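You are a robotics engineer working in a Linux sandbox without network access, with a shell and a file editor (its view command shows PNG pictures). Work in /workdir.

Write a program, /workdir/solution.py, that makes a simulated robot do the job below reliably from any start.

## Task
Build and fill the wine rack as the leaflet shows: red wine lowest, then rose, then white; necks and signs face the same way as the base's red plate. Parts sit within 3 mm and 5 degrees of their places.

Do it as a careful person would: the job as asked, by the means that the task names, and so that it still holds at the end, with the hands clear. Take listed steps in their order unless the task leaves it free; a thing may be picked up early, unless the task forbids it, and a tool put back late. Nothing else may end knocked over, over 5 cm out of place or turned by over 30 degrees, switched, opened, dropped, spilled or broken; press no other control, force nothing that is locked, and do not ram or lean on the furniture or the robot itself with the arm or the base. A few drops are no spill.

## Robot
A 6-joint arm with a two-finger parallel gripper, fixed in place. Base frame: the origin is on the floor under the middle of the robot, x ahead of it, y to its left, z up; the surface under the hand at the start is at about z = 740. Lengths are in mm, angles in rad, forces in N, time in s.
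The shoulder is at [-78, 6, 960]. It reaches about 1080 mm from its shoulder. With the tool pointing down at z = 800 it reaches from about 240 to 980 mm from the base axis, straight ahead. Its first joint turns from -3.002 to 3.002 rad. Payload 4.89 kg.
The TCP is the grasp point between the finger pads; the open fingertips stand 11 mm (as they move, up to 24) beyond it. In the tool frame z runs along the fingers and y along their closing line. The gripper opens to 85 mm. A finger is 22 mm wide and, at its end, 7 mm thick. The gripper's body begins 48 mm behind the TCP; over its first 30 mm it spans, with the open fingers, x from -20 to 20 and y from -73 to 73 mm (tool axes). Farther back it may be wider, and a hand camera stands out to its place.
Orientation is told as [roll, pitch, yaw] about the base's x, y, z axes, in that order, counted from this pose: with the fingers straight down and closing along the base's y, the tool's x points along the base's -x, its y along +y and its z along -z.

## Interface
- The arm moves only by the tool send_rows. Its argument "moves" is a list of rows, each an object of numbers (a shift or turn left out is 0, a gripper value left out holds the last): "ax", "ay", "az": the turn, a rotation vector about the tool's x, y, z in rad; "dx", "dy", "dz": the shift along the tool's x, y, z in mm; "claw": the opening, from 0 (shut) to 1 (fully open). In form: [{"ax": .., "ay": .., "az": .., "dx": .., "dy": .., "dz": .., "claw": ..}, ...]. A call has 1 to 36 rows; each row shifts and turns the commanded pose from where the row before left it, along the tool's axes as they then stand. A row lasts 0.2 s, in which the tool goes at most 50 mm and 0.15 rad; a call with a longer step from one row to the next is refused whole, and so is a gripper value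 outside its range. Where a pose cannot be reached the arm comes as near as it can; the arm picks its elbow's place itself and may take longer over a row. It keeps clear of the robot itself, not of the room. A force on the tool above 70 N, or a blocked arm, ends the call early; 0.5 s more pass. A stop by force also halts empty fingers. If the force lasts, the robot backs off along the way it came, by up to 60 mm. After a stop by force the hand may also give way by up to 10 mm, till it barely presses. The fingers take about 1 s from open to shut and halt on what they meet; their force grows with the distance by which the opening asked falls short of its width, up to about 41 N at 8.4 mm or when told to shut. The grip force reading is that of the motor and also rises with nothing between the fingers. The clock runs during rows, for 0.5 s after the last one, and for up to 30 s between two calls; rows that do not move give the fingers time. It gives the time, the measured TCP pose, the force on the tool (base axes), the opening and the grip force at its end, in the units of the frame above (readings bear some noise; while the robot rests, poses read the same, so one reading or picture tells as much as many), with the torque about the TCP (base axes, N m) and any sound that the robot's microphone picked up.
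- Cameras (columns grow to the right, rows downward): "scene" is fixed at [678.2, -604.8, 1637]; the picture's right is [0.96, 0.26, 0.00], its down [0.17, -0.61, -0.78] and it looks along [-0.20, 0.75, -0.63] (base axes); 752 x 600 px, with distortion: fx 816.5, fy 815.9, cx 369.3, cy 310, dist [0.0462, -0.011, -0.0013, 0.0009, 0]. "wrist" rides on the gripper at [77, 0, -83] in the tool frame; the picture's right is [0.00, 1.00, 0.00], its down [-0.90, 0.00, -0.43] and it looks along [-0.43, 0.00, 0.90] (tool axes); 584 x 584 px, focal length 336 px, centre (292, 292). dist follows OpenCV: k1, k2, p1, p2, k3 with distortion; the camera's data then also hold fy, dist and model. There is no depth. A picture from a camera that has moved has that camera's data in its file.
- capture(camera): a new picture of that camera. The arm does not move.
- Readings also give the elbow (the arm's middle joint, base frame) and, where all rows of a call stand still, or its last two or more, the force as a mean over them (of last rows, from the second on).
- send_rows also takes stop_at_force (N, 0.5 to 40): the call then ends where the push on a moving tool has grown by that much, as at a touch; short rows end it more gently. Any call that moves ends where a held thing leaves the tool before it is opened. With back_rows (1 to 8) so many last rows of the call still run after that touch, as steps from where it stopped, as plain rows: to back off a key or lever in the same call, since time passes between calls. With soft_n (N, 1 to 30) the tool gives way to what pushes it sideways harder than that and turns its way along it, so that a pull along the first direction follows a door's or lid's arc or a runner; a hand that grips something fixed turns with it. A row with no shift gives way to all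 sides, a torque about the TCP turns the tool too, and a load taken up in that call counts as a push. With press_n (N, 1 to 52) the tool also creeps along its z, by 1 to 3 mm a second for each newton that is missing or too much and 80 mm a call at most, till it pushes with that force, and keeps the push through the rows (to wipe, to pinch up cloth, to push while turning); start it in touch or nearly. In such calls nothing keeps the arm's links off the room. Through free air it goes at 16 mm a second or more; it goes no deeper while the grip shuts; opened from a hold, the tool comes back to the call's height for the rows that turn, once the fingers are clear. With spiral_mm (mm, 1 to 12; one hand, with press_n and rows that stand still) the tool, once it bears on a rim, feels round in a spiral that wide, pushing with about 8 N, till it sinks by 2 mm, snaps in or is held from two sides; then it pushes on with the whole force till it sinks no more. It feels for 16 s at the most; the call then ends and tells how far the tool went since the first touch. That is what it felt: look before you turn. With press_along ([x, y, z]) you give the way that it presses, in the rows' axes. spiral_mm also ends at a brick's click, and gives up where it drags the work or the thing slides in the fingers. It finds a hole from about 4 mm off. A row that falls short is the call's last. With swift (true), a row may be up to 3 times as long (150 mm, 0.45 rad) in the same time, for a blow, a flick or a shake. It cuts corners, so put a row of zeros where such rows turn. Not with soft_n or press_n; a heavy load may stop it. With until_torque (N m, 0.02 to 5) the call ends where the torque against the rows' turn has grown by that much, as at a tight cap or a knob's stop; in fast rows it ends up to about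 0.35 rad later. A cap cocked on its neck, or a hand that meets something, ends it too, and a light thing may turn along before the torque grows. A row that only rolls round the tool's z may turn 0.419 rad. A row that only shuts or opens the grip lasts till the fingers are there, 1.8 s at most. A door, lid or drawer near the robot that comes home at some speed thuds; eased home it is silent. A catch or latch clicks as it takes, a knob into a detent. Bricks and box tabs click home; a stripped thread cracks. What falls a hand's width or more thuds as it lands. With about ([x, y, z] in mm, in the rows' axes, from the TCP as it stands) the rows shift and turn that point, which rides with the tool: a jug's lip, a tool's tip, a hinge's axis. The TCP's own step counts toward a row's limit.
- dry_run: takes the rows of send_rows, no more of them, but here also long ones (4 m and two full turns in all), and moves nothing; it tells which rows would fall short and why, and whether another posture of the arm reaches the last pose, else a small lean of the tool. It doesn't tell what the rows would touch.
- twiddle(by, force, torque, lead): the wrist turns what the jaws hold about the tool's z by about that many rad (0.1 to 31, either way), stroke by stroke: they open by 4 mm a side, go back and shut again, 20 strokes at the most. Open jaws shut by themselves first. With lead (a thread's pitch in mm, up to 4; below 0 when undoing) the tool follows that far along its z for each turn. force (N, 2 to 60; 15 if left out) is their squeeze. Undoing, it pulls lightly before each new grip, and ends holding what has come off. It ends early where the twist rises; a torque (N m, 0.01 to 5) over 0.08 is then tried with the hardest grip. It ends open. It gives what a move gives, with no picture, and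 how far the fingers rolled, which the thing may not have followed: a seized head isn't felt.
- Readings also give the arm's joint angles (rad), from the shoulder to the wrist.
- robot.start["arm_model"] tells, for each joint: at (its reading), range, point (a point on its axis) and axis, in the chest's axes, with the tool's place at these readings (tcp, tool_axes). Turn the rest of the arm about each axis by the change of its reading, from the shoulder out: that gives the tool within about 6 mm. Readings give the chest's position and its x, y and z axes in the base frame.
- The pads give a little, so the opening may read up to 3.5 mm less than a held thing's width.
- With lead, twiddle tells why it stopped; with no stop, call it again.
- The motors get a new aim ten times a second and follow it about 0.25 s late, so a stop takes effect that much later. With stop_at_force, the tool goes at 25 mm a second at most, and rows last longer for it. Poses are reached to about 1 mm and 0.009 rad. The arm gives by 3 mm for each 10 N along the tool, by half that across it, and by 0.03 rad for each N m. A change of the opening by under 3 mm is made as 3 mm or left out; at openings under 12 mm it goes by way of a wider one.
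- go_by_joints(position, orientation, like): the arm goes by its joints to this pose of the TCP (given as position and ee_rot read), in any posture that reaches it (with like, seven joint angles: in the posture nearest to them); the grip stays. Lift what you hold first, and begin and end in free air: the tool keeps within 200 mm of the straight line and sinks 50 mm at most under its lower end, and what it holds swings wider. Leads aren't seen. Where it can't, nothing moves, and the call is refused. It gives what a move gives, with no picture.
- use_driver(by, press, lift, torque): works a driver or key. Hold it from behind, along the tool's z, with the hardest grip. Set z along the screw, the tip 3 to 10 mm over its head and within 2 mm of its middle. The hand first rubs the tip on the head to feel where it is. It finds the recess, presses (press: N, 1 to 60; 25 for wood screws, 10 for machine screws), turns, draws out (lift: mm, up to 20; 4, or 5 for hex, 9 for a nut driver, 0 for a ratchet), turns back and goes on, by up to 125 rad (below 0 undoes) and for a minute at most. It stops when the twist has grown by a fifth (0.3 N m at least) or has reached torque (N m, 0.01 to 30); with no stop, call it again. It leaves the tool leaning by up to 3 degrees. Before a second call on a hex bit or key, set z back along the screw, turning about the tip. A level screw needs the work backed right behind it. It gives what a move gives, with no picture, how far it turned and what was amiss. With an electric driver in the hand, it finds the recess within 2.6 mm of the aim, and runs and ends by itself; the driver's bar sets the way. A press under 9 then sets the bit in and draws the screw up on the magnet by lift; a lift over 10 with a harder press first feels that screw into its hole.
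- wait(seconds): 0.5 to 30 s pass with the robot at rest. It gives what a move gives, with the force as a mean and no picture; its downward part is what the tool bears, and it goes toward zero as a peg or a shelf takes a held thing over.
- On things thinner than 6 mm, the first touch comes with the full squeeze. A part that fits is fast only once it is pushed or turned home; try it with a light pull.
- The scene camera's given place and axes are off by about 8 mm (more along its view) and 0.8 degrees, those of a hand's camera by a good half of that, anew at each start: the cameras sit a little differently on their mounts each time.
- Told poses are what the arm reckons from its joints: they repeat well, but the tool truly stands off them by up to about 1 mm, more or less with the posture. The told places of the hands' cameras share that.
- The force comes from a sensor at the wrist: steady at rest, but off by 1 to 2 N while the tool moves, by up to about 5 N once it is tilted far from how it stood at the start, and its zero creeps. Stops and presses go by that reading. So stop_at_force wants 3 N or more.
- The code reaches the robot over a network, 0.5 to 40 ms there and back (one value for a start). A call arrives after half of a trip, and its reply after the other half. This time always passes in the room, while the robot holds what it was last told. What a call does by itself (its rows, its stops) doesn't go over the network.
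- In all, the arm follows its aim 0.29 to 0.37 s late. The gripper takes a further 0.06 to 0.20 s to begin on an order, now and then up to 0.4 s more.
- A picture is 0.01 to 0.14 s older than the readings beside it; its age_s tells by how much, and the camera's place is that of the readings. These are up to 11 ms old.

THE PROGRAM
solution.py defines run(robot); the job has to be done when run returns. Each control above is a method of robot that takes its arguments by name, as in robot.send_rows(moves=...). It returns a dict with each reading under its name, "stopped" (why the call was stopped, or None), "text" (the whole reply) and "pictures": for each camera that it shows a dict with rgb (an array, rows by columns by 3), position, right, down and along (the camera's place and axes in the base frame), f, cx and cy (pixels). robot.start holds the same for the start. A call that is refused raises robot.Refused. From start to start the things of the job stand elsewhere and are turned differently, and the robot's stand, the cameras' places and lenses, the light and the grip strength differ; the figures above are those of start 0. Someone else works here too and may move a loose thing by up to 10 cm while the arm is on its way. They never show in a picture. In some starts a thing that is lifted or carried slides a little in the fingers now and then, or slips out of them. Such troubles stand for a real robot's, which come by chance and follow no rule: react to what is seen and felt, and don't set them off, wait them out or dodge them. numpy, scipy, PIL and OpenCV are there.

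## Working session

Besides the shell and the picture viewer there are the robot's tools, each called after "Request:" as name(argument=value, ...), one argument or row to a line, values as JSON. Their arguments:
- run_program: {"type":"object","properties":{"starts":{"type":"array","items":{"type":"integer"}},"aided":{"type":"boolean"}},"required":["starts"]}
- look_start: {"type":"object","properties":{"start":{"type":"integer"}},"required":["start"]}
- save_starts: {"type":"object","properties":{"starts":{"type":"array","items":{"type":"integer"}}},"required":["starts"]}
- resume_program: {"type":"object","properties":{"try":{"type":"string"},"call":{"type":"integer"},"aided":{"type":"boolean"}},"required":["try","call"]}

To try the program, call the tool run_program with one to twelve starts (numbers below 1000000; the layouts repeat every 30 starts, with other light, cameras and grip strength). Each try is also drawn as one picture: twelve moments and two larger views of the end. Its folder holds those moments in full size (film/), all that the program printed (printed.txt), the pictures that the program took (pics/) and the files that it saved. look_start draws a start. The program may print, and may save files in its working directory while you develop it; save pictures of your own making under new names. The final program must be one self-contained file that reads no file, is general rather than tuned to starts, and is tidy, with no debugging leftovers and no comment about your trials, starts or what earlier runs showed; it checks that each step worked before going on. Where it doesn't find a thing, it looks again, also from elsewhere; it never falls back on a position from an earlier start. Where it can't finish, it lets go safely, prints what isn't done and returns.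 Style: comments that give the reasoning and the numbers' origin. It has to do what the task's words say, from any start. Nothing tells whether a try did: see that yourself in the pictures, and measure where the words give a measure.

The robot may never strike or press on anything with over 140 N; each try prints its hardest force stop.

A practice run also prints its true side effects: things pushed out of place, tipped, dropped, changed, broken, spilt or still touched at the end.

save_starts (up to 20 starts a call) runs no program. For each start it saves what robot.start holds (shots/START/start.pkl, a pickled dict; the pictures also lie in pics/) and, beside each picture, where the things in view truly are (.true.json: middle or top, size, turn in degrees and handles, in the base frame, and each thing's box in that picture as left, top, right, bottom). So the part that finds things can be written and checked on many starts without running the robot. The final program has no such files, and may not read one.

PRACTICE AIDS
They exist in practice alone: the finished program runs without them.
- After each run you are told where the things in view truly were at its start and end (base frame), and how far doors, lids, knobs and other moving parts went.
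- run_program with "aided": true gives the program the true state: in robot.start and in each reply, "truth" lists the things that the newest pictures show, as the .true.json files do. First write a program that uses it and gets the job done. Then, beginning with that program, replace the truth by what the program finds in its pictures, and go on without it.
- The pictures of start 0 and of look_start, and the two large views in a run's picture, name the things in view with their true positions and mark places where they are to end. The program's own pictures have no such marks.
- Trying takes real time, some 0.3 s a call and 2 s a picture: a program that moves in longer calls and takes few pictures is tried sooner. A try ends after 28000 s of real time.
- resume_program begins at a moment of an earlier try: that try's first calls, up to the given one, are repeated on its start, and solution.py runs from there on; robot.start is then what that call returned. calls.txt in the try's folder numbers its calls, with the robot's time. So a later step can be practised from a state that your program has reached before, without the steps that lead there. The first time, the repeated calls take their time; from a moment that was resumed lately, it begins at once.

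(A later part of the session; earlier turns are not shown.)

```bash
cd /workdir && cat src/50_find.py src/55_hunt.py
```

```text
# ---------------------------------------------------------------- finding the parts

# A tone is (log G/R, log G/B, log G) less the table's, which cancels the camera's
# cast and the light's strength. Each top face's tone, and its spread, as pictured:
TONES = {
    "base": ((-0.37, 0.29, 0.25), (0.08, 0.14, 0.35)),
    "oak rail": ((-0.38, 0.30, 0.15), (0.08, 0.14, 0.35)),
    "dark rail": ((-0.41, 0.12, -0.53), (0.11, 0.16, 0.42)),
    "side board": ((-0.22, 0.12, 0.68), (0.08, 0.10, 0.28)),
    "red sign": ((-0.82, -0.20, -0.62), (0.25, 0.10, 0.45)),
    "black sign": ((-0.13, -0.11, -0.62), (0.06, 0.08, 0.45)),
    "red wine": ((-1.25, -0.19, -0.70), (0.30, 0.10, 0.45)),
    "rose wine": ((-0.64, -0.27, 0.30), (0.14, 0.08, 0.30)),
    "white wine": ((-0.23, 0.80, 0.70), (0.08, 0.28, 0.30)),
    "leaflet": ((-0.16, -0.07, 0.50), (0.06, 0.07, 0.35)),
}
# A cap's glossy top can look paler than it is, so the wine is told by the bottle's shoulder.
SHOULDERS = {"red wine": (-0.02, 0.16, -0.73), "rose wine": (-0.39, 0.02, 0.13), "white wine": (-0.16, 0.17, 0.33)}
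STOCK = {"base": 1, "oak rail": 3, "dark rail": 3, "side board": 6, "red sign": 1, "black sign": 1,
         "red wine": 2, "rose wine": 2, "white wine": 2, "leaflet": 1}


def raw_tones(view):
    log = np.log(view.smooth + 3)  # the 3 keeps the grain of black pixels in bounds
    return np.dstack([log[..., 1] - log[..., 0], log[..., 1] - log[..., 2], log[..., 1]])


def greenish(view):
    """Wide patches of the table's green, under any colour cast."""
    tones = cv2.blur(raw_tones(view), (5, 5))
    green = (tones[..., :2].sum(2) > 0.2) & (tones[..., :2].min(2) > 0) & (tones[..., 2] > 3.7)
    return cv2.morphologyEx(green * view.free, cv2.MORPH_OPEN, np.ones((13, 13))) > 0


class Table:
    """The table top, as far as it has been seen: height, tone and outline."""

    def __init__(self, z):
        self.z, self.tone, self.samples = z, None, []
        self.leeway = 0.0  # how far the hand may go beyond the fence
        self.outline(np.empty((0, 2)))

    def learn(self, view):
        green = greenish(view)[::6, ::6]
        if not green.any():
            return
        self.samples.append(raw_tones(view)[::6, ::6][green])
        self.tone = np.median(np.vstack(self.samples), 0)
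        points = view.on_plane(np.argwhere(green)[:, ::-1] * 6, self.z)[:, :2]
        points = points[norm(points - view.eye[:2]) < 900]  # farther rays graze too flatly
        self.outline(np.vstack([points, self.hull]))

    def outline(self, points):
        """Sets the outline, and a fence of half-planes round it and the robot's place: walls may stand beyond."""
        self.hull = cv2.convexHull(points.astype(np.float32))[:, 0] if len(points) else points
        angles = np.linspace(0, 2 * np.pi, 12, endpoint=False)
        ring = HUB[:2] + 480 * np.c_[np.cos(angles), np.sin(angles)]
        corners = cv2.approxPolyDP(cv2.convexHull(np.vstack([ring, self.hull]).astype(np.float32)), 8, True)[:, 0]
        inward = unit(np.roll(corners, -1, 0) - corners)[:, ::-1] * [-1, 1]
        inward *= np.sign(np.sum(inward * (HUB[:2] - corners), 1))[:, None]
        self.fence = inward, np.sum(inward * corners, 1)

    def inside(self, point):
        """How far a point lies within the outline."""
        return cv2.pointPolygonTest(self.hull, (float(point[0]), float(point[1])), True)

    def likeness(self, view, kind):
        """For each pixel, from 0 to 1, how well it matches a kind's tone (or the table's)."""
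        raw = raw_tones(view)
        tones = raw - self.tone.astype(np.float32)
        grain = 1.2 * np.exp(-raw[..., 2])
        if kind == "table":  # shadows and the glow of wood nearby change its tone a little
            off = np.minimum(tones[..., 0], 0) ** 2 + 0.3 * (np.maximum(tones[..., 0], 0) ** 2 + tones[..., 1] ** 2)
            return np.exp(-0.5 * off / (0.035 + grain) ** 2) * (tones[..., 2] > -1.3) * (tones[..., 2] < 0.6)
        wanted = np.array([TONES[k] for k in (WINES if kind == "cap" else [kind])], np.float32)
        match = np.max([np.exp(-0.5 * np.sum(((tones - tone) / spread) ** 2, -1)) for tone, spread in wanted], 0)
        match = np.minimum(1.6 * match, 1)
        if kind == "leaflet":  # its drawings count as paper
            match = cv2.morphologyEx(match, cv2.MORPH_CLOSE, np.ones((21, 21)))
        return match


class Plan:
    """A grid over a part of the table, on which the views are laid over each other."""

    def __init__(self, table, views, low, high, cell=2.0):
        self.table, self.views, self.low, self.cell = table, views, np.asarray(low), cell
        self.places = np.dstack(np.meshgrid(np.arange(low[0], high[0], cell), np.arange(low[1], high[1], cell)))
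        self.bare = [table.likeness(v, "table") * v.free for v in views]

    def layer(self, kind, height):
        """Where a level face of this kind's tone may lie at this height, from 0 to 1.

        Only a face at that very height shows in the same cell from every side;
        and nothing is in a cell through which some view sees the table.
        """
        total, count, bare = np.zeros((3,) + self.places.shape[:2], np.float32)
        points = np.dstack([self.places, np.full(self.places.shape[:2], self.table.z + height)])
        for view, table in zip(self.views, self.bare):
            pixels = view.pixels(points)
            steep = ((view.eye[2] - points[..., 2]) / norm(view.eye - points)) ** 6  # least is hidden from above
            weight = view.sample(view.free, pixels) * steep
            total += weight * view.sample(self.table.likeness(view, kind), pixels)
            count += weight
            bare = np.maximum(bare, view.sample(table, pixels))
        return total / (count + 1e-3) * (1 - 0.7 * bare)

    def spots(self, layer, inner, outer, yaws, apart):
        """Places (score, x, y, yaw) where the layer is high at `inner` and low at `outer`.

        The probes come in groups, one for each side of the shape; each side must show.
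        """
        pad = int(np.abs(outer).max() * 1.5 / self.cell) + 2
        padded = np.pad(layer, pad)
        centres = np.argwhere(cv2.blur(layer, (3, 3)) > 0.2)
        index = (centres + pad) @ [padded.shape[1], 1]
        best, best_yaw = np.zeros((2, len(centres)))
        for yaw in yaws:
            cells = np.round(np.array([inner, outer]) @ turn(EZ * yaw)[:2, :2].T / self.cell).astype(int)
            values = padded.ravel()[index[:, None, None, None] + cells @ [1, padded.shape[1]]].mean(-1)
            sides = values[:, 0] - values[:, 1]
            score = (sides.mean(1) + sides.min(1)) / 2
            best_yaw[score > best] = yaw
            best = np.maximum(best, score)
        places, found = self.places[tuple(centres.T)], []
        while len(best) and best.max() > 0.08 and len(found) < 12:
            k = best.argmax()
            found.append((best[k], *places[k], best_yaw[k]))
            off = (places - places[k]) @ turn(EZ * best_yaw[k])[:2, :2]
            best[(np.abs(off) < apart).all(1)] = 0
        return found


def box_probes(a, b, inset=4.0, count=9):
    """Probes just inside and just outside the four sides of a rectangle of half sizes a and b."""
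    share = np.linspace(-1, 1, count)
    rings = []
    for step in (-inset, inset + 1):
        long = np.c_[share * (a - inset), np.full(count, b + step)]
        short = np.c_[np.full(count, a + step), share * (b - inset)]
        rings.append([long, -long, short, -short])
    return np.array(rings)


def ring_probes(inner, outer):
    angles = np.linspace(0, 2 * np.pi, 16, endpoint=False).reshape(4, 4)
    return np.multiply.outer([inner, outer], np.dstack([np.cos(angles), np.sin(angles)]))


def bar_guesses(plan, kind):
    """Scored guesses at bars that stand upright, or at the base."""
    length, thick, tall = Thing(kind, np.eye(4)).high
    height = {"base": PLATE, "oak rail": 31.0, "dark rail": 40.0}.get(kind, tall)  # the tops' mean heights
    size = np.array([length, thick])
    spots = plan.spots(plan.layer(kind, height), *box_probes(*size), np.radians(np.arange(0, 180, 2)), size * 0.8 + 6)
    return [(score, Thing(kind, level_frame(x, y, plan.table.z, yaw))) for score, x, y, yaw in spots]


def leaflet_guesses(plan):
    """Only its lower edge lies on the table, and the rest hides what is behind: so that edge is sought."""
    edge = np.c_[np.linspace(-200, 200, 15), np.zeros(15)].reshape(3, 5, 2)
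    ends = np.c_[np.full(5, 212), np.linspace(-15, 5, 5)]
    inner = [*edge + [0, -14], ends - [12, 0], (ends - [12, 0]) * [-1, 1]]
    outer = [*edge + [0, -36], ends + [22, 0], (ends + [22, 0]) * [-1, 1]]
    spots = plan.spots(plan.layer("leaflet", 6.0), inner, outer, np.radians(np.arange(0, 360, 3)), 100)
    found = [(score, Thing("leaflet", level_frame(x, y, plan.table.z, yaw) @ frame((0, -25, 0))))
             for score, x, y, yaw in spots[:5]]
    refine([[thing] for _, thing in found], plan.views, [], ON_TABLE, widths=(9, 6, 4))  # the probes leave 15 mm open
    return found


def wine_in(pose, table, views, others, kinds=WINES):
    """Which of the kinds of wine a bottle at this pose holds."""
    z, angle = np.meshgrid(np.arange(104.0, 129, 6), np.linspace(0, 2 * np.pi, 12, endpoint=False))
    radius = np.interp(z, *BOTTLE_SIDE.T) - 3
    points = apply(pose, np.dstack([radius * np.cos(angle), radius * np.sin(angle), z]).reshape(-1, 3))
    tones = np.vstack([v.sample(raw_tones(v), v.pixels(points[v.sees(points, others)])) for v in views])
    tone = np.median(tones, 0) - table.tone if len(tones) else 0
    return min(kinds, key=lambda kind: norm((tone - np.array(SHOULDERS[kind])) * [1, 1, 0.4]))


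def bottle_guesses(plan, others):
    """Scored guesses at standing bottles, found by their caps."""
    spots = plan.spots(plan.layer("cap", BOTTLE_LENGTH - 6), *ring_probes(CAP_R - 5, CAP_R + 8), [0.0], 40)
    poses = [(score, level_frame(x, y, plan.table.z, 0)) for score, x, y, _ in spots]
    return [(score, Thing(wine_in(pose, plan.table, plan.views, others), pose)) for score, pose in poses]


def overlap(a, b):
    core = apply(a.pose, a.low + (a.high - a.low) * np.array(
        list(itertools.product(np.linspace(0.05, 0.95, 19), (0.2, 0.5, 0.8), (0.1, 0.4)))))
    return (b.distance(core) < -1).mean() > 0.08


def needed_support(thing):
    """Midway between the shares of edges that show at a right and at a wrong pose; glass and the base show fewer."""
    return 0.46 if thing.is_bottle or thing.kind == "base" else 0.57


def find(table, views, wanted, known, low, high, lens=None):
    """Finds upright things of the wanted kinds (a count for each) between two corners of the table."""
    fine, coarse = Plan(table, views, low, high), Plan(table, views, low, high, 4.0)
    tries = bottle_guesses(fine, known) if set(wanted) & set(WINES) else []
    for kind in [kind for kind in wanted if kind not in WINES]:
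        if kind == "leaflet":
            tries += leaflet_guesses(coarse)
        else:
            tries += bar_guesses(coarse if kind == "base" else fine, kind)
    tries = [thing for score, thing in sorted(tries, key=lambda guess: -guess[0])
             if score > 0.2 and thing.kind in wanted and table.inside(thing.middle) > 0]
    found = []
    for _ in range(5):  # where the best guess fails the check, the next best gets its turn
        new = []
        for thing in tries:
            if (sum(t.kind == thing.kind for t in found + new) < wanted[thing.kind]
                    and not any(overlap(thing, t) or overlap(t, thing) for t in known + found + new)):
                new.append(thing)
        if not new:
            break
        tries = [t for t in tries if t not in new]
        refine([[t] for t in found + new], views, known + found + new, ON_TABLE, lens=lens, widths=(3, 2, 1.2, 1))
        found += [t for t in new if support(t, views, known + found + new)[0] > needed_support(t)]
    return found


def face_marks(table, thing, views, others):
    """How strongly the -y and the +y face show the red plate or the lettering (1 is the threshold).

    None stands for a face that no view shows well enough.
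    """
    is_base = thing.kind == "base"
    x, z = np.meshgrid(np.arange(-54.0, 55, 1.5), (6.0, 9.0, 12.0) if is_base else np.arange(9, thing.high[2] - 4, 2))
    marks = []
    for side in (-1, 1):
        points = apply(thing.pose, np.dstack([x, np.full(x.shape, side * thing.high[1]), z]))
        normal, values = side * thing.pose[:3, 1], []
        for view in views:
            toward = view.eye - points.mean((0, 1))
            if normal @ unit(toward) * view.f / norm(toward) < 0.25:  # pixels for each mm up the face
                continue
            rows = view.sees(points.reshape(-1, 3), [t for t in others if t is not thing], 2).reshape(x.shape).all(1)
            if rows.mean() < 0.65:
                continue
            tones = view.sample(raw_tones(view), view.pixels(points[rows])) - table.tone
            if is_base:  # wood and table have about 0 in this measure, the plate about 0.9
                values.append(-np.median(tones[..., :2].sum(-1)) / 0.4)
            else:  # letters ripple the brightness along their line
                values.append((tones[..., 2] - cv2.blur(tones[..., 2], (9, 1))).std(1).max() / 0.075)
        marks.append(float(np.median(values)) if values else None)
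    return marks


# ---------------------------------------------------------------- finding what has fallen

FREE = np.array([10, 10, 10, 0.1, 0.1, 0.1])  # the spread for a thing that may lean on others
SURE = 0.15  # so much more support is asked of a pose that was picked from very many
# The hunt's stages: poses kept, rounds, the size of a random step in mm, and the pictures' blur in pixels.
STAGES = [(160, 5, 14.0, 5.0), (60, 7, 8.0, 3.0), (24, 9, 4.0, 1.5), (10, 10, 2.0, 0.7)]


@functools.lru_cache(maxsize=None)
def wire_model(kind):
    """A part about its middle: points on its edges, each with a direction and the normals of
    its two faces; which of those edges are creases; and points inside of it."""
    thing = Thing(kind, np.eye(4))
    if thing.is_bottle:  # twelve facets round the axis
        profile = BOTTLE_SIDE[[0, 2, 3, 5, 6, 10, 11]]
        out = [np.array([np.cos(a), np.sin(a), 0]) for a in np.radians(np.arange(0, 390, 15))]
        edges = [(r * out[k] + z * EZ, s * out[k] + w * EZ, out[k - 1], out[k + 1])
                 for k in range(1, 25, 2) for (z, r), (w, s) in zip(profile, profile[1:])]
        edges += [(r * out[k - 1] + z * EZ, r * out[k + 1] + z * EZ, out[k], face)
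                  for k in range(1, 25, 2) for z, r, face in ((1, 24, -EZ), (187, CAP_R, EZ))]
        edges = np.array(edges)
    else:
        edges = PRISMS[kind][0].edges
    length = np.cumsum(norm(edges[:, 1] - edges[:, 0]))
    marks = np.arange(0, length[-1], 11.0)
    index = np.searchsorted(length, marks)
    a, b, first, second = edges[index].transpose(1, 0, 2)
    middle = (thing.low + thing.high) / 2
    points = b - unit(b - a) * (length[index] - marks)[:, None] - middle
    inner = box_points(thing.low + 4, thing.high - 4, 22)
    inner = inner[thing.distance(inner) < -1] if not thing.is_bottle else np.array(
        [(x * r, y * r, z) for z, r in ((8, 21), (40, 21), (70, 21), (100, 21), (155, 9), (180, 9))
         for x, y in ((1, 0), (0, 1), (-1, 0), (0, -1))])
    parts = (points, unit(b - a), first, second, inner - middle)
    return [part.astype(np.float32) for part in parts] + [np.sum(first * second, 1) < 0.8]


class Clues:
    """What a view shows that the known things do not account for."""

    def __init__(self, view, table, known, kind):
        self.view = view
        across, down = [cv2.Sobel(view.smooth, -1, *way, ksize=1) / 2 for way in ((1, 0), (0, 1))]
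        xx, yy, xy = np.sum(across * across, 2), np.sum(down * down, 2), np.sum(across * down, 2)
        # Edges as vectors of twice their angle, which can be blurred; their contrast levels off as in Trace.
        edges = np.dstack([xx - yy, 2 * xy]) / (xx + yy + (2.5 + 0.05 * norm(view.smooth)) ** 2)[..., None]
        covered, told, top = np.zeros((3,) + view.free.shape, np.uint8)
        for thing in known:
            pixels = view.pixels(thing.outline(view.eye, 8 / view.f)[0])
            pixels = pixels[pixels[:, 0] > -1e4].round().astype(np.int32)
            if len(pixels):
                cv2.fillConvexPoly(told if thing.kind == "leaflet" else covered, cv2.convexHull(pixels), 1)
            for x, y in Trace(view, thing, known, 1).pixels:
                cv2.circle(told, (round(x), round(y)), 2, 1, -1)
        covered = cv2.dilate(covered | told, np.ones((3, 3)))
        ground = view.on_plane(np.dstack(np.indices(top.shape)[::-1])[::4, ::4], table.z)[..., :2]
        on_table = np.array([table.inside(p) > 0 for p in ground[::2, ::2].reshape(-1, 2)], np.uint8)
        on_table = cv2.resize(on_table.reshape(ground[::2, ::2].shape[:2]), top.shape[::-1])
        bare = table.likeness(view, "table")
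        like = table.likeness(view, "cap" if kind in WINES else kind)
        solid = np.where(covered, 0.2 * like, 0.5 * like + 0.5 * (1 - bare) * on_table) - 1.5 * bare
        self.seeds = np.argwhere((cv2.blur(solid * view.free, (5, 5)) + 0.3 * norm(edges) * (1 - told) * like) > 0.4)[:, ::-1]
        self.maps = np.dstack([edges * (1 - told)[..., None], 1 - covered, solid]).astype(np.float32) * view.free[..., None]

    def blur(self, width):
        self.blurred = cv2.GaussianBlur(self.maps, (0, 0), width)
        self.blurred[..., :2] *= np.hypot(1, width / 1.5)  # an edge keeps its height as it widens

    def score(self, axes, middles, model):
        """How well each of many poses accounts for the clues."""
        points, along, first, second, inner, crease = model
        view = self.view
        pose = view.pose.astype(np.float32)
        eye = np.einsum("nji,nj->ni", axes, pose[:3, 3] - middles)
        facing = [eye @ normal.T > np.sum(normal * points, 1) for normal in (first, second)]
        shown = (facing[0] ^ facing[1]) | (facing[0] & crease)
        into, origin = pose[:3, :3].T @ axes, ((middles - pose[:3, 3]) @ pose[:3, :3])[..., None]
        local, way = into @ np.vstack([points, inner]).T + origin, into @ along.T
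        flat = local[:, :2] / np.maximum(local[:, 2:], 50)
        values = view.sample(self.blurred, flat.transpose(0, 2, 1) * view.f + view.centre.astype(np.float32))
        x, y = (way[:, :2] - flat[..., :len(points)] * way[:, 2:]).transpose(1, 0, 2)
        edge = values[:, :len(points)]
        match = ((y * y - x * x) * edge[..., 0] - 2 * x * y * edge[..., 1]) / (x * x + y * y + 0.1)
        # An edge that is missing counts against a pose only where nothing known could hide it.
        return np.sum(shown * (match * (0.6 + 0.4 * edge[..., 2]) - 0.2 * edge[..., 2]), 1) / 60 + values[:, len(points):, 3].mean(1)


def settled(axes, middles, kind, table):
    """Keeps poses out of the table; returns their middles and how high they float."""
    lowest = (axes[:, 2] @ wire_model(kind)[0].T).min(1) + middles[:, 2] - table.z
    return middles - np.minimum(lowest, 0)[:, None] * EZ.astype(np.float32), np.maximum(lowest, 0)


def first_poses(clues, kind, table, random, count=5000):
    """Random poses over the unexplained patches; most lie flat, or lean on a long edge."""
    spots = np.vstack([c.view.on_plane(c.seeds, table.z + 20) for c in clues])
    spots = spots[random.integers(len(spots), size=count)]
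    quarter = random.choice([0, 1, 1, 1, -1, -1, -1, 2], count) * np.pi / 2
    roll = np.where(random.random(count) < 0.55, quarter, random.uniform(-np.pi, np.pi, count))
    pitch = random.normal(0, 0.2, count) * (random.random(count) < 0.3)
    axes = Rotation.from_euler("xyz", np.c_[roll, pitch, random.uniform(-np.pi, np.pi, count)]).as_matrix()
    middles = spots + axes[:, :, 0] * random.uniform(-80, 80, (count, 1))
    middles[:, 2] = table.z - 200
    axes = axes @ turn(EY * np.pi / 2) if kind in WINES else axes
    middles = settled(axes, middles, kind, table)[0]
    middles[:, 2] += random.uniform(0, 45, count) * (random.random(count) < 0.15)
    return axes.astype(np.float32), middles.astype(np.float32)


def hunt(table, views, kind, known, random):
    """The likeliest poses of a part that may lie or lean in any way, by random trials that are bred on."""
    clues = [Clues(view, table, known, kind) for view in views]
    if sum(len(c.seeds) for c in clues) < 100:
        return []
    model, size = wire_model(kind), Thing(kind, np.eye(4))
    half = (size.high - size.low) / 2
    # A step turns the part so that its farthest edge moves about as far as a shift would take it.
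    scale = np.r_[np.sqrt(half / 40), 1 / np.sqrt(half @ half - half ** 2)]
    if size.is_bottle:
        scale[5] = 0

    def rate(axes, middles):
        middles, height = settled(axes, middles, kind, table)
        return middles, sum(c.score(axes, middles, model) for c in clues) - 0.004 * len(clues) * np.sqrt(10 * height)

    axes, middles = first_poses(clues, kind, table, random)
    for keep, rounds, step, blur in STAGES:
        for c in clues:
            c.blur(blur)
        middles, scores = rate(axes, middles)
        picked = []
        for k in np.argsort(-scores):  # the best, but not twice the same
            if len(picked) < keep and not any(
                    (norm(middles[picked] - middles[k]) < step) & (np.einsum("nij,ij->n", axes[picked], axes[k]) > 2.9)):
                picked.append(k)
        axes, middles, scores = axes[picked], middles[picked], scores[picked]
        for _ in range(rounds):
            steps = random.normal(0, step, (len(picked), 14, 6)) * scale * (random.random((len(picked), 14, 6)) < 0.45)
            steps[:, 0, 3:], steps[:, 1, 3:] = np.pi * EX, np.pi * EY  # turned over, a part looks much the same
            steps[:, :2, :3] = 0
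            new_axes = axes[:, None] @ Rotation.from_rotvec(steps[..., 3:].reshape(-1, 3)).as_matrix().reshape(-1, 14, 3, 3)
            new_middles = middles[:, None] + np.einsum("nij,nkj->nki", axes, steps[..., :3])
            new_axes = new_axes.reshape(-1, 3, 3).astype(np.float32)
            new_middles, new_scores = rate(new_axes, new_middles.reshape(-1, 3).astype(np.float32))
            best = new_scores.reshape(-1, 14).argmax(1) + 14 * np.arange(len(picked))
            better = new_scores[best] > scores
            for old, new in ((axes, new_axes), (middles, new_middles), (scores, new_scores)):
                old[better] = new[best[better]]
    centre = frame(-(size.low + size.high) / 2)
    return [(scores[k], Thing(kind, frame(middles[k], turn(turn_of(axes[k]))) @ centre)) for k in np.argsort(-scores)]


def square(thing, table):
    """Sets a fitted pose squarely on the table if it is that, within the fit's error."""
    if thing.kind == "side board" and thing.pose[2, 2] < 0:  # it is the same either way up
        thing.pose = thing.pose @ upside_down(thing)
    up = thing.pose[2, :3]
    k = np.abs(up).argmax()
    rest = thing.resting(unit(up * [1, 1, 0]) if thing.is_bottle and k < 2 else np.eye(3)[k] * np.sign(up[k]))
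    level = Thing(thing.kind, level_frame(*thing.middle[:2], table.z, yaw_of(thing.pose @ inverse(rest))) @ rest)
    thing.level = norm(level.corners() - thing.corners()).max() < (4.0 if thing.is_bottle else 2.5)
    if thing.level:
        thing.pose = level.pose


def upside_down(thing):
    return frame(thing.high[2] * EZ, turn(EX * np.pi))


def find_fallen(table, views, wanted, known, random):
    """The part of a wanted kind that shows best, however it lies; None if none does."""
    best, best_merit = None, 0.0
    for kind in {WINES[0] if kind in WINES else kind for kind in wanted if kind not in ("base", "leaflet")}:
        guesses = hunt(table, views, kind, known, random)
        for score, thing in guesses[:6]:
            if score < max(1.2, 0.6 * guesses[0][0]):  # a part in one view scores about 1
                break
            refine([[thing]], views, known, FREE, widths=(3, 2, 1.2, 1))
            share = support(thing, views, known)[0]
            print("   hunt", kind, round(float(score), 1), round(share, 2), thing.middle.round())  #DEV
            if share > needed_support(thing) + SURE and not any(overlap(thing, t) or overlap(t, thing) for t in known):
                if share + score / 50 > best_merit:
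                    best, best_merit = thing, share + score / 50
    if best and best.is_bottle:  # a colour that is not missing would be a misreading
        best.kind = wine_in(best.pose, table, views, known, [kind for kind in wanted if kind in WINES])
    if best:
        square(best, table)
    return best
```

```bash
cd /workdir && cat src/60_arm.py src/70_space.py src/80_look.py
```

```text
# ---------------------------------------------------------------- moving the arm

ROW = np.array([46.0, 0.138])  # a row's shift and turn, a little under the limits of 50 mm and 0.15 rad
MAX_ROWS = 36


class Setback(Exception):
    """A step went wrong in a way that another try may mend; `place` is where things may have changed."""

    def __init__(self, message, place=None):
        super().__init__(message)
        self.place = place


def eased(poses, pace):
    """Runs of row poses along a path, each of which starts and ends slowly and fits a call."""
    steps = np.array([gap(a, b) for a, b in zip(poses, poses[1:])])
    length = np.r_[0, np.cumsum((steps / ROW).max(1) + 1e-6)] / pace
    count = int(np.ceil(length[-1] / (MAX_ROWS - 4)))
    rows = np.arange(np.ceil(length[-1] / count) + 2)
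    speed = np.minimum(np.minimum(rows + 1, len(rows) - rows), 3)
    runs = []
    for k in range(count):
        marks = np.interp((k + np.cumsum(speed) / speed.sum()) * length[-1] / count, length, range(len(poses)))
        before = np.minimum(marks.astype(int), len(poses) - 2)
        runs.append([blend(poses[i], poses[i + 1], mark - i) for i, mark in zip(before, marks)])
    return runs


class Arm:
    """Turns poses into rows."""

    def __init__(self, robot):
        self.robot, self.reading = robot, robot.start
        # Rows add to the commanded pose, which no reading tells. It is taken to be the
        # measured one, so that errors cannot add up, unless the tool presses on something.
        self.aim = self.pose

    @property
    def pose(self):
        return frame(self.reading["position"], Rotation.from_euler("xyz", self.reading["ee_rot"]).as_matrix() @ DOWN)

    @property
    def joints(self):
        return np.delete(self.reading["joint angles"], 2)  # the third of the seven stands still

    @property
    def opening(self):
        return float(np.clip(self.reading["gripper_width"], 0, MAX_OPENING))

    @property
    def force(self):
        return np.array(self.reading["contact_force"])

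    def send(self, poses, opening=None, **options):
        """One call through these poses; returns why it was stopped, or None."""
        rows = []
        for a, b in zip([self.aim] + poses, poses):
            step = inverse(a) @ b
            rows.append(dict(zip(("dx", "dy", "dz", "ax", "ay", "az"),
                                 map(float, [*step[:3, 3], *turn_of(step[:3, :3])]))))
        if opening is not None:
            rows[0]["claw"] = opening / MAX_OPENING
        self.reading = self.robot.send_rows(moves=rows, **options)
        pressing = not self.reading["stopped"] and "stop_at_force" in options and gap(self.pose, poses[-1])[0] > 1.5
        self.aim = poses[-1] if pressing else self.pose
        return self.reading["stopped"]

    def follow(self, legs, opening=None, pace=1.0):
        """Goes along legs (lists of poses) through free air, slowing down between them."""
        calls, last = [[]], self.aim
        for leg in legs:
            for run in eased([last] + leg, pace):
                if len(calls[-1]) + len(run) >= MAX_ROWS:
                    calls.append([])
                calls[-1] += run
            last = leg[-1]
        calls[-1].append(last)  # a still row, so that a picture finds the arm at rest
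        for poses in calls:
            stopped, opening = self.send(poses, opening), None
            if stopped:
                raise Setback(f"the arm was stopped: {stopped}", self.pose[:3, 3])
        if gap(self.pose, last)[0] > 8:
            print("   short", self.reading["text"], last)  #DEV
            raise Setback("the arm fell short of its aim")

    def line(self, goal, opening=None, pace=0.6):
        self.follow([[goal]], opening, pace)

    def feel(self, goal, step=5.0, force=5.0):
        """Goes straight toward the goal till something resists; returns why it stopped, or None."""
        start = self.aim
        shift, angle = gap(start, goal)
        count = int(np.clip(np.ceil(max(shift / step, angle / 0.03)), 1, MAX_ROWS))
        return self.send([blend(start, goal, (k + 1) / count) for k in range(count)], stop_at_force=force)

    def grip(self, opening):
        """Drives the fingers; the second row covers the gripper's delay of up to 0.6 s."""
        self.send([self.aim] * 2, opening)

    def look(self, lens):
        return View(self.robot.capture(camera="wrist")["pictures"]["wrist"], self.opening, lens)


# ---------------------------------------------------------------- keeping clear

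CAMERA_BOXES = [((60, -20, -124), (98, 20, -82)), ((35, -12, -128), (62, 12, -100))]  # with its bracket
# Least distances to other things: they grow with the doubt about each shape.
PAD_GAP, HAND_GAP, ARM_GAP, TRAVEL_GAP = 1.5, 4.0, 10.0, 20.0


def box_points(low, high, pitch):
    axes = [np.linspace(a, b, int(np.ceil((b - a) / pitch)) + 1) for a, b in zip(low, high)]
    return np.array(list(itertools.product(*axes)))


@functools.lru_cache(maxsize=None)
def hand_points(opening):
    """Points of the hand, closer together than a part is thick, and the gap that each needs."""
    points = np.vstack([box_points(low, high, 15) for low, high in [*hand_boxes(opening), *CAMERA_BOXES]])
    return points, np.where(points[:, 2] > fingertip(opening) - 39, PAD_GAP, HAND_GAP)


@functools.lru_cache(maxsize=None)
def load_points(kind, pitch=16):
    """Points on a part, in its own axes."""
    thing = Thing(kind, np.eye(4))
    if not thing.is_bottle:
        return box_points(thing.low, thing.high, pitch)
    z, angle = np.meshgrid(np.linspace(0, BOTTLE_LENGTH, 12), np.linspace(0, 2 * np.pi, 8, endpoint=False))
    radius = np.interp(z, *BOTTLE_SIDE.T)
    return np.dstack([radius * np.cos(angle), radius * np.sin(angle), z]).reshape(-1, 3)


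def over(part, things):
    """Those of the things that keep a part from being lifted: it is raised past the deepest joint."""
    points = np.vstack([apply(part.pose, load_points(part.kind, 10)) + height * EZ for height in (25, 45)])
    return [t for t in things if t is not part and norm(t.middle - part.middle) < 350 and t.distance(points).min() < -2]


def arm_balls(q):
    """The tool's pose, and balls (centre, radius) that cover the links, as side views show them."""
    tool, elbow, end, first, second = arm_points(q)
    aside, ahead, axis = unit(first - end), unit(second - first), tool[:3, 2]
    links = [(HUB + 138 * aside, elbow + 138 * aside, 54, 11), (elbow - 20 * aside, elbow + 160 * aside, 62, 4),
             (elbow, end, 43, 12), (end - 25 * aside, first, 42, 6), (first - 25 * ahead, second, 42, 5),
             (second - 25 * axis, tool[:3, 3] - 112 * axis, 40, 7)]
    return tool, np.vstack([np.c_[np.linspace(a, b, count), np.full(count, radius)] for a, b, radius, count in links])


LONG_LINKS = 26  # the first balls, up to the forearm's end: the hand itself can run into these


def straight(pose, by, pitch=22.0):
    """Joint angles along a straight shift, or None where it is out of reach."""
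    path = []
    for share in np.linspace(0, 1, int(norm(by) / pitch) + 2):
        q = joints_for(shifted(pose, share * by))
        if q is None or (path and np.abs(q - path[-1]).max() > 0.5):
            return None
        path.append(q)
    return path


class Sweep:
    """The room that hand, arm and load take along a path of joint angles.

    `load` is a held thing with its pose in the tool frame. Distances are told
    beyond the gaps above, and only up to FAR.
    """
    FAR = 25.0

    def __init__(self, path, opening, load=None):
        tools, self.balls = map(np.array, zip(*map(arm_balls, path)))
        local, gaps = hand_points(round(opening))
        if load is not None:
            held = apply(load[1], load_points(load[0].kind))
            local, gaps = np.vstack([local, held]), np.r_[gaps, np.zeros(len(held))]
        self.hand = local @ tools[:, :3, :3].transpose(0, 2, 1) + tools[:, None, :3, 3]
        self.points = np.concatenate([self.hand, self.balls[..., :3]], 1).reshape(-1, 3)
        self.gaps = np.tile(np.r_[gaps, self.balls[0, :, 3] + ARM_GAP], len(path))
        self.lowest = self.points[:, 2] - self.gaps

    def to_room(self, table):
        """Distance to the walls and the arm's own long links."""
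        links = self.balls[:, None, :LONG_LINKS]
        own = (norm(self.hand[:, ::13, None] - links[..., :3]) - links[..., 3]).min() - ARM_GAP
        inward, offsets = table.fence
        walls = ((self.points[:, :2] @ inward.T - offsets).min(1) - self.gaps).min() + table.leeway
        return min(self.FAR, own, walls)

    def to(self, thing):
        middle, size = thing.middle, (thing.high - thing.low) / 2
        near = self.lowest < middle[2] + np.abs(thing.pose[2, :3]) @ size + self.FAR
        points, gaps = self.points[near], self.gaps[near]
        near = norm(points - middle) - gaps < norm(size) + self.FAR
        return min(self.FAR, (thing.distance(points[near]) - gaps[near]).min()) if near.any() else self.FAR


class Space:
    """Ways for the arm past what stands on the table."""

    def __init__(self, table, things):
        self.table, self.things = table, things

    def room(self, path, opening, load=None, floor=0.0):
        """The least distance to anything; the hand and its load also keep `floor` above the table."""
        sweep = Sweep(path, opening, load)
        lowest = min(sweep.lowest.min(), sweep.hand[..., 2].min() - floor) - self.table.z
        return min([lowest, sweep.to_room(self.table)] + [sweep.to(thing) for thing in self.things])

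    def exits(self, pose, opening, load, floor):
        """Ways from a pose straight up (or up and inward, where reach runs out) into free air."""
        here = joints_for(pose)
        if here is None:
            return []
        allowed = min(0.0, self.room([here], opening, load)) - 1
        inward = -unit((pose[:3, 3] - HUB) * [1, 1, 0])
        ways, path = [], [here]
        for _ in range(10):
            if self.room(path[-1:], opening, load, floor) >= TRAVEL_GAP:
                ways.append(path)
            for step in (40 * EZ, 35 * EZ + 25 * inward, 25 * EZ + 45 * inward):
                more = straight(pose, step)
                if more and self.room(more, opening, load) >= allowed:
                    pose, path = shifted(pose, step), path + more[1:]
                    break
            else:
                break
        return ways

    def route(self, start, goal, opening, load=None, floors=(0.0,)):
        """Legs of poses from start to goal: up, across by the joints, and down. None if there is no way."""
        for floor in floors:
            pairs = itertools.product(self.exits(start, opening, load, floor), self.exits(goal, opening, load, floor))
            for up, down in sorted(pairs, key=lambda pair: len(pair[0]) ** 2 + len(pair[1]) ** 2):
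                # These joint steps move no point of the hand by much over 30 mm.
                count = int(np.abs((down[-1] - up[-1]) / [0.04, 0.04, 0.06, 0.1, 0.1, 0.15]).max()) + 2
                across = list(np.linspace(up[-1], down[-1], count))
                if all(self.room(across[k::3], opening, load, floor) >= TRAVEL_GAP - 1 for k in range(min(3, count))):
                    return [[arm_points(q)[0] for q in leg[1:]] for leg in (up, across, down[::-1]) if len(leg) > 1]
        return None


# ---------------------------------------------------------------- looking round

TABLE_Z = 740.0  # as the task gives it
UNSEEN = 290.0  # before the survey, the hand keeps above the leaflet's height
# The survey's rings round the arm's first axis: radius, the hand's turn and its outward lean.
# The turns differ so that the camera's mount can be fitted; the lean shows the far side.
RINGS = [(440, 1.4, 0.0), (590, -0.9, 0.0), (790, 2.5, 0.0), (720, 0.0, 0.25)]
SIGHT = unit(np.array([-0.17, 0, 1.0]))  # through the middle of the picture's free part, in tool axes
SPINS = np.radians(np.arange(0, 360, 30))
FACED = ("base", "red sign", "black sign")  # these have a front, which is their -y
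HALF_TURN = frame(axes=turn(EZ * np.pi))


def camera_pose(eye, axes):
    return frame(eye - axes @ MOUNT[:3, 3], axes)


def effort(a, b):
    """Roughly how many rows it takes from one set of joint angles to another."""
    return norm((a - b) * [14, 14, 10, 7, 7, 7])


class Scout:
    """Keeps the model of the table true to what the camera sees."""

    def __init__(self, robot):
        self.arm, self.lens, self.table = Arm(robot), Lens(), Table(TABLE_Z)
        self.things = []
        self.space = Space(self.table, self.things)
        self.built = {}  # each part in the rack, with its place in the base's axes
        self.load = None  # the held part, with its pose in the tool frame
        self.random = np.random.default_rng(0)
        self.table.learn(View(robot.start["pictures"]["wrist"], self.arm.opening, self.lens))

    @property
    def base(self):
        return next((t for t in self.things if t.kind == "base"), None)

    @property
    def rack(self):
        return [self.base, *self.built]

    @property
    def everything(self):
        return self.things + ([self.load[0]] if self.load else [])

    def group(self, thing):
        """What moves as one with a thing."""
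        return self.rack if thing is self.base else [thing]

    def missing(self):
        have = [t.kind for t in self.everything]
        return {kind: count - have.count(kind) for kind, count in STOCK.items() if count > have.count(kind)}

    def look(self):
        view = self.arm.look(self.lens)
        if self.load:
            self.load[0].pose = view.tool @ self.load[1]
        return view

    def travel(self, goal, opening=None, floors=(BOTTLE_LENGTH, 0.0)):
        """Goes to a pose, if there is a way: over the bottles' height if it can, in case one was moved."""
        legs = self.space.route(self.arm.pose, goal, opening or self.arm.opening, self.load, floors)
        if legs:
            self.arm.follow(legs, opening, 0.8 if self.load else 1.0)
        return bool(legs)

    def snapshot(self, pose, floors=(BOTTLE_LENGTH, 0.0)):
        """A picture of the table from a pose, in a list that is empty if there is no way there."""
        roomy = self.space.room([joints_for(pose)], self.arm.opening, self.load) >= TRAVEL_GAP
        if not (roomy and self.travel(pose, None, floors)):
            return []
        view = self.look()
        if self.load:
            view.mask(self.load[0].corners())
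        return [view]

    def survey(self, phase):
        """Pictures of the whole table from 510 mm above it and 210 mm apart, the nearest first."""
        todo, views = [], []
        for radius, spin, lean in RINGS:
            for angle in np.arange(-2.8 + phase * 210 / radius, 2.8, 210 / radius):
                eye = np.array([HUB[0] + radius * np.cos(angle), radius * np.sin(angle), TABLE_Z + 510])
                pose = camera_pose(eye, turn(EZ * (angle + spin)) @ turn(-EY * lean) @ DOWN)
                q = joints_for(pose)
                todo += [(eye, pose, q)] if q is not None and strain(q) < np.inf else []
        while True:
            here = self.arm.joints
            todo.sort(key=lambda item: effort(item[2], here))
            for k, (eye, pose, _) in enumerate(todo):
                new = self.snapshot(pose, (UNSEEN,)) if self.table.inside(eye) > -40 else []
                if new:
                    views += new
                    self.table.learn(new[0])
                    del todo[k]
                    break
            else:
                return views

    def view_of(self, target, offset, near=None):
        """A picture of a point from about this offset; nearer to the arm's foot where reach runs out."""
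        here = self.arm.joints if near is None else near
        for back in range(0, 400, 50):
            eye = target + offset - back * unit((target + offset - HUB) * [1, 1, 0])
            sight, options = unit(target - eye), []
            for spin in SPINS:
                axes = turn(EZ * spin) @ DOWN
                pose = camera_pose(eye, turn_onto(axes @ SIGHT, sight) @ axes)
                q = joints_for(pose)
                if q is not None and strain(q) == 0:
                    options.append((effort(q, here), pose))
            for _, pose in sorted(options, key=lambda option: option[0])[:4]:
                views = self.snapshot(pose)
                if views:
                    return views
        return []

    def add(self, things, views):
        for thing in things:
            self.things.append(thing)
            thing.faced = thing.kind not in FACED or self.face(thing, views)

    def register(self, views, low, high, lens=None):
        """Forgets what the views show to be gone from between two corners of the table, and finds what is missing."""
        def shown(thing):
            within = np.all((thing.middle[:2] > low + 60) & (thing.middle[:2] < high - 60))
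            return within and support(thing, views, self.things)[1] > 60

        if self.built and shown(self.base):
            if not self.locate(self.rack, views):
                snap(self.rack, views, self.things, {0: 20, 1: 20, 5: 0.1}, np.eye(3))
                self.locate(self.rack, views)
            self.audit(views)
        for thing in [t for t in self.things if t not in (self.rack if self.built else [])]:
            if shown(thing) and not self.locate([thing], views, extra=0 if thing.kind == "leaflet" else SURE):
                self.things.remove(thing)
        if not self.things:  # at first all stands upright
            self.add(find(self.table, views, self.missing(), [], low, high, lens), views)
        while self.missing():
            thing = find_fallen(self.table, views, self.missing(), self.things, self.random)
            found = [thing] if thing else find(self.table, views, self.missing(), self.things, low, high)
            if not found:
                break
            self.add(found, views)
            for thing in found: print("   found", thing.kind, thing.middle.round(), thing.pose[2, :3].round(2), thing.level)  #DEV

    def take_stock(self):
        """Surveys the table; once more, from other places, if something is missing."""
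        for phase in (0.0, 0.5):
            views = self.survey(phase)
            fresh = self.lens.doubt > 3 and len(views) > 2
            if fresh:
                calibrate_by_features(self.lens, views)
                self.lens.doubt = 3.0
                for view in views:
                    view.mask_hand()
            if views:
                self.register(views, self.table.hull.min(0) - 60, self.table.hull.max(0) + 60,
                              self.lens if fresh else None)
            if not self.missing():
                return

    def search(self, place):
        """Looks round a place where something has changed, and then everywhere if need be."""
        centre, views = np.r_[place[:2], self.table.z + 30], []
        for angle in bearing(centre) + (self.random.random() + np.arange(5)) * 0.4 * np.pi:
            offset = np.array([130 * np.cos(angle), 130 * np.sin(angle), 410])
            views += self.view_of(centre, offset) or self.view_of(centre, offset + 120 * EZ)
        if views:
            self.register(views, centre[:2] - 300, centre[:2] + 300)
        if self.missing():
            self.take_stock()

    def locate(self, group, views, spread=None, extra=0.0):
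        """Fits a rigid group anew; leaves it as it was, and says so, if it isn't there."""
        before = [t.pose for t in group]
        if spread is None:
            spread = ON_TABLE if group[0].level else IN_PLACE
        refine([group], views, self.everything, spread, widths=(4, 2.5, 1.5, 1))
        share, count = self.support(group, views)
        print("   locate", group[0].kind, len(group), round(share, 2), count, np.round(gap(before[0], group[0].pose), 3))  #DEV
        if share > needed_support(group[0]) + extra:
            return True
        for thing, pose in zip(group, before):
            thing.pose = pose
        return False

    def support(self, group, views):
        shares, counts = np.array([support(t, views, self.everything) for t in group]).T
        return shares @ counts / max(counts.sum(), 1), counts.sum()

    def confirm(self, thing, views):
        """Fits a thing anew. The newest view must agree by itself, as it may have moved since the others."""
        group = self.group(thing)
        found = self.locate(group, views)
        share, count = self.support(group, views[-1:])
        if not found or (count > 40 and share < needed_support(thing) - 0.1):
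            raise Setback(f"the {thing.kind} is not where it was", thing.middle)

    def inspect(self, views):
        """Checks that nothing else in these views has been moved."""
        for thing in [t for t in self.things if t not in self.built and t.kind != "leaflet"]:
            share, count = self.support(self.group(thing), views)
            if count > 60 and share < needed_support(thing) - 0.12:
                self.confirm(thing, views)

    def audit(self, views, newest=None):
        """Measures the rack's topmost parts; one that sits badly counts as loose again.

        The task allows 3 mm. A new part has to do better, which leaves room for
        the measurement's error; if a second try does no better, a little less is asked.
        """
        for part in reversed(list(self.built)):
            if over(part, list(self.built)) or support(part, views, self.everything)[1] < 40:
                continue
            right = Thing(part.kind, part.pose)
            found = self.locate([part], views, CRADLED if part.is_bottle else IN_PLACE)
            allowed = min(1.6 + 0.4 * part.misfits, 2.6) if part is newest else 2.8
            axes = self.base.pose[:3, :3]  #DEV
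            print("   sits" if part is newest else "   still", part.kind, found, np.round(axes.T @ (part.middle - right.middle), 2), np.round(axes.T @ turn_of(part.pose[:3, :3] @ right.pose[:3, :3].T), 3))  #DEV
            if found and norm(part.middle - right.middle) < allowed and gap(part.pose, right.pose)[1] < allowed / 45:
                part.pose = right.pose
            else:
                print(f"The {part.kind} does not sit well.")
                part.misfits += 1
                del self.built[part]

    def face(self, thing, views, last_resort=False):
        """Turns the model so that its front has the red plate or the lettering, if the views show which."""
        front, back = face_marks(self.table, thing, views, self.things)
        print("   marks", thing.kind, front, back)  #DEV
        if last_resort and (front is None) != (back is None):  # a blank face tells where the other is
            front, back = (2 - back, back) if front is None else (front, 2 - front)
        if max(front or 0, back or 0) < 1:
            return False
        if (back or 0) > (front or 0):
            thing.pose = thing.pose @ HALF_TURN
        return True

    def ensure_faced(self, thing):
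        """Looks at a thing's long sides, the nearer first, till its front is known."""
        views = []
        toward = thing.pose[:3, 1] * np.sign(thing.pose[:3, 1] @ (HUB - thing.middle))
        for out, up in ((170, 240), (-170, 240), (110, 260), (-110, 260), (200, 340), (-200, 340)):
            new = [] if thing.faced else self.view_of(
                thing.middle + np.sign(out) * thing.high[1] * toward, out * toward + up * EZ)
            if new:
                views += new
                self.confirm(thing, views)
                thing.faced = self.face(thing, views)
        thing.faced = thing.faced or self.face(thing, views, last_resort=True)
        if not thing.faced:
            raise Setback(f"the front of the {thing.kind} does not show", thing.middle)
```

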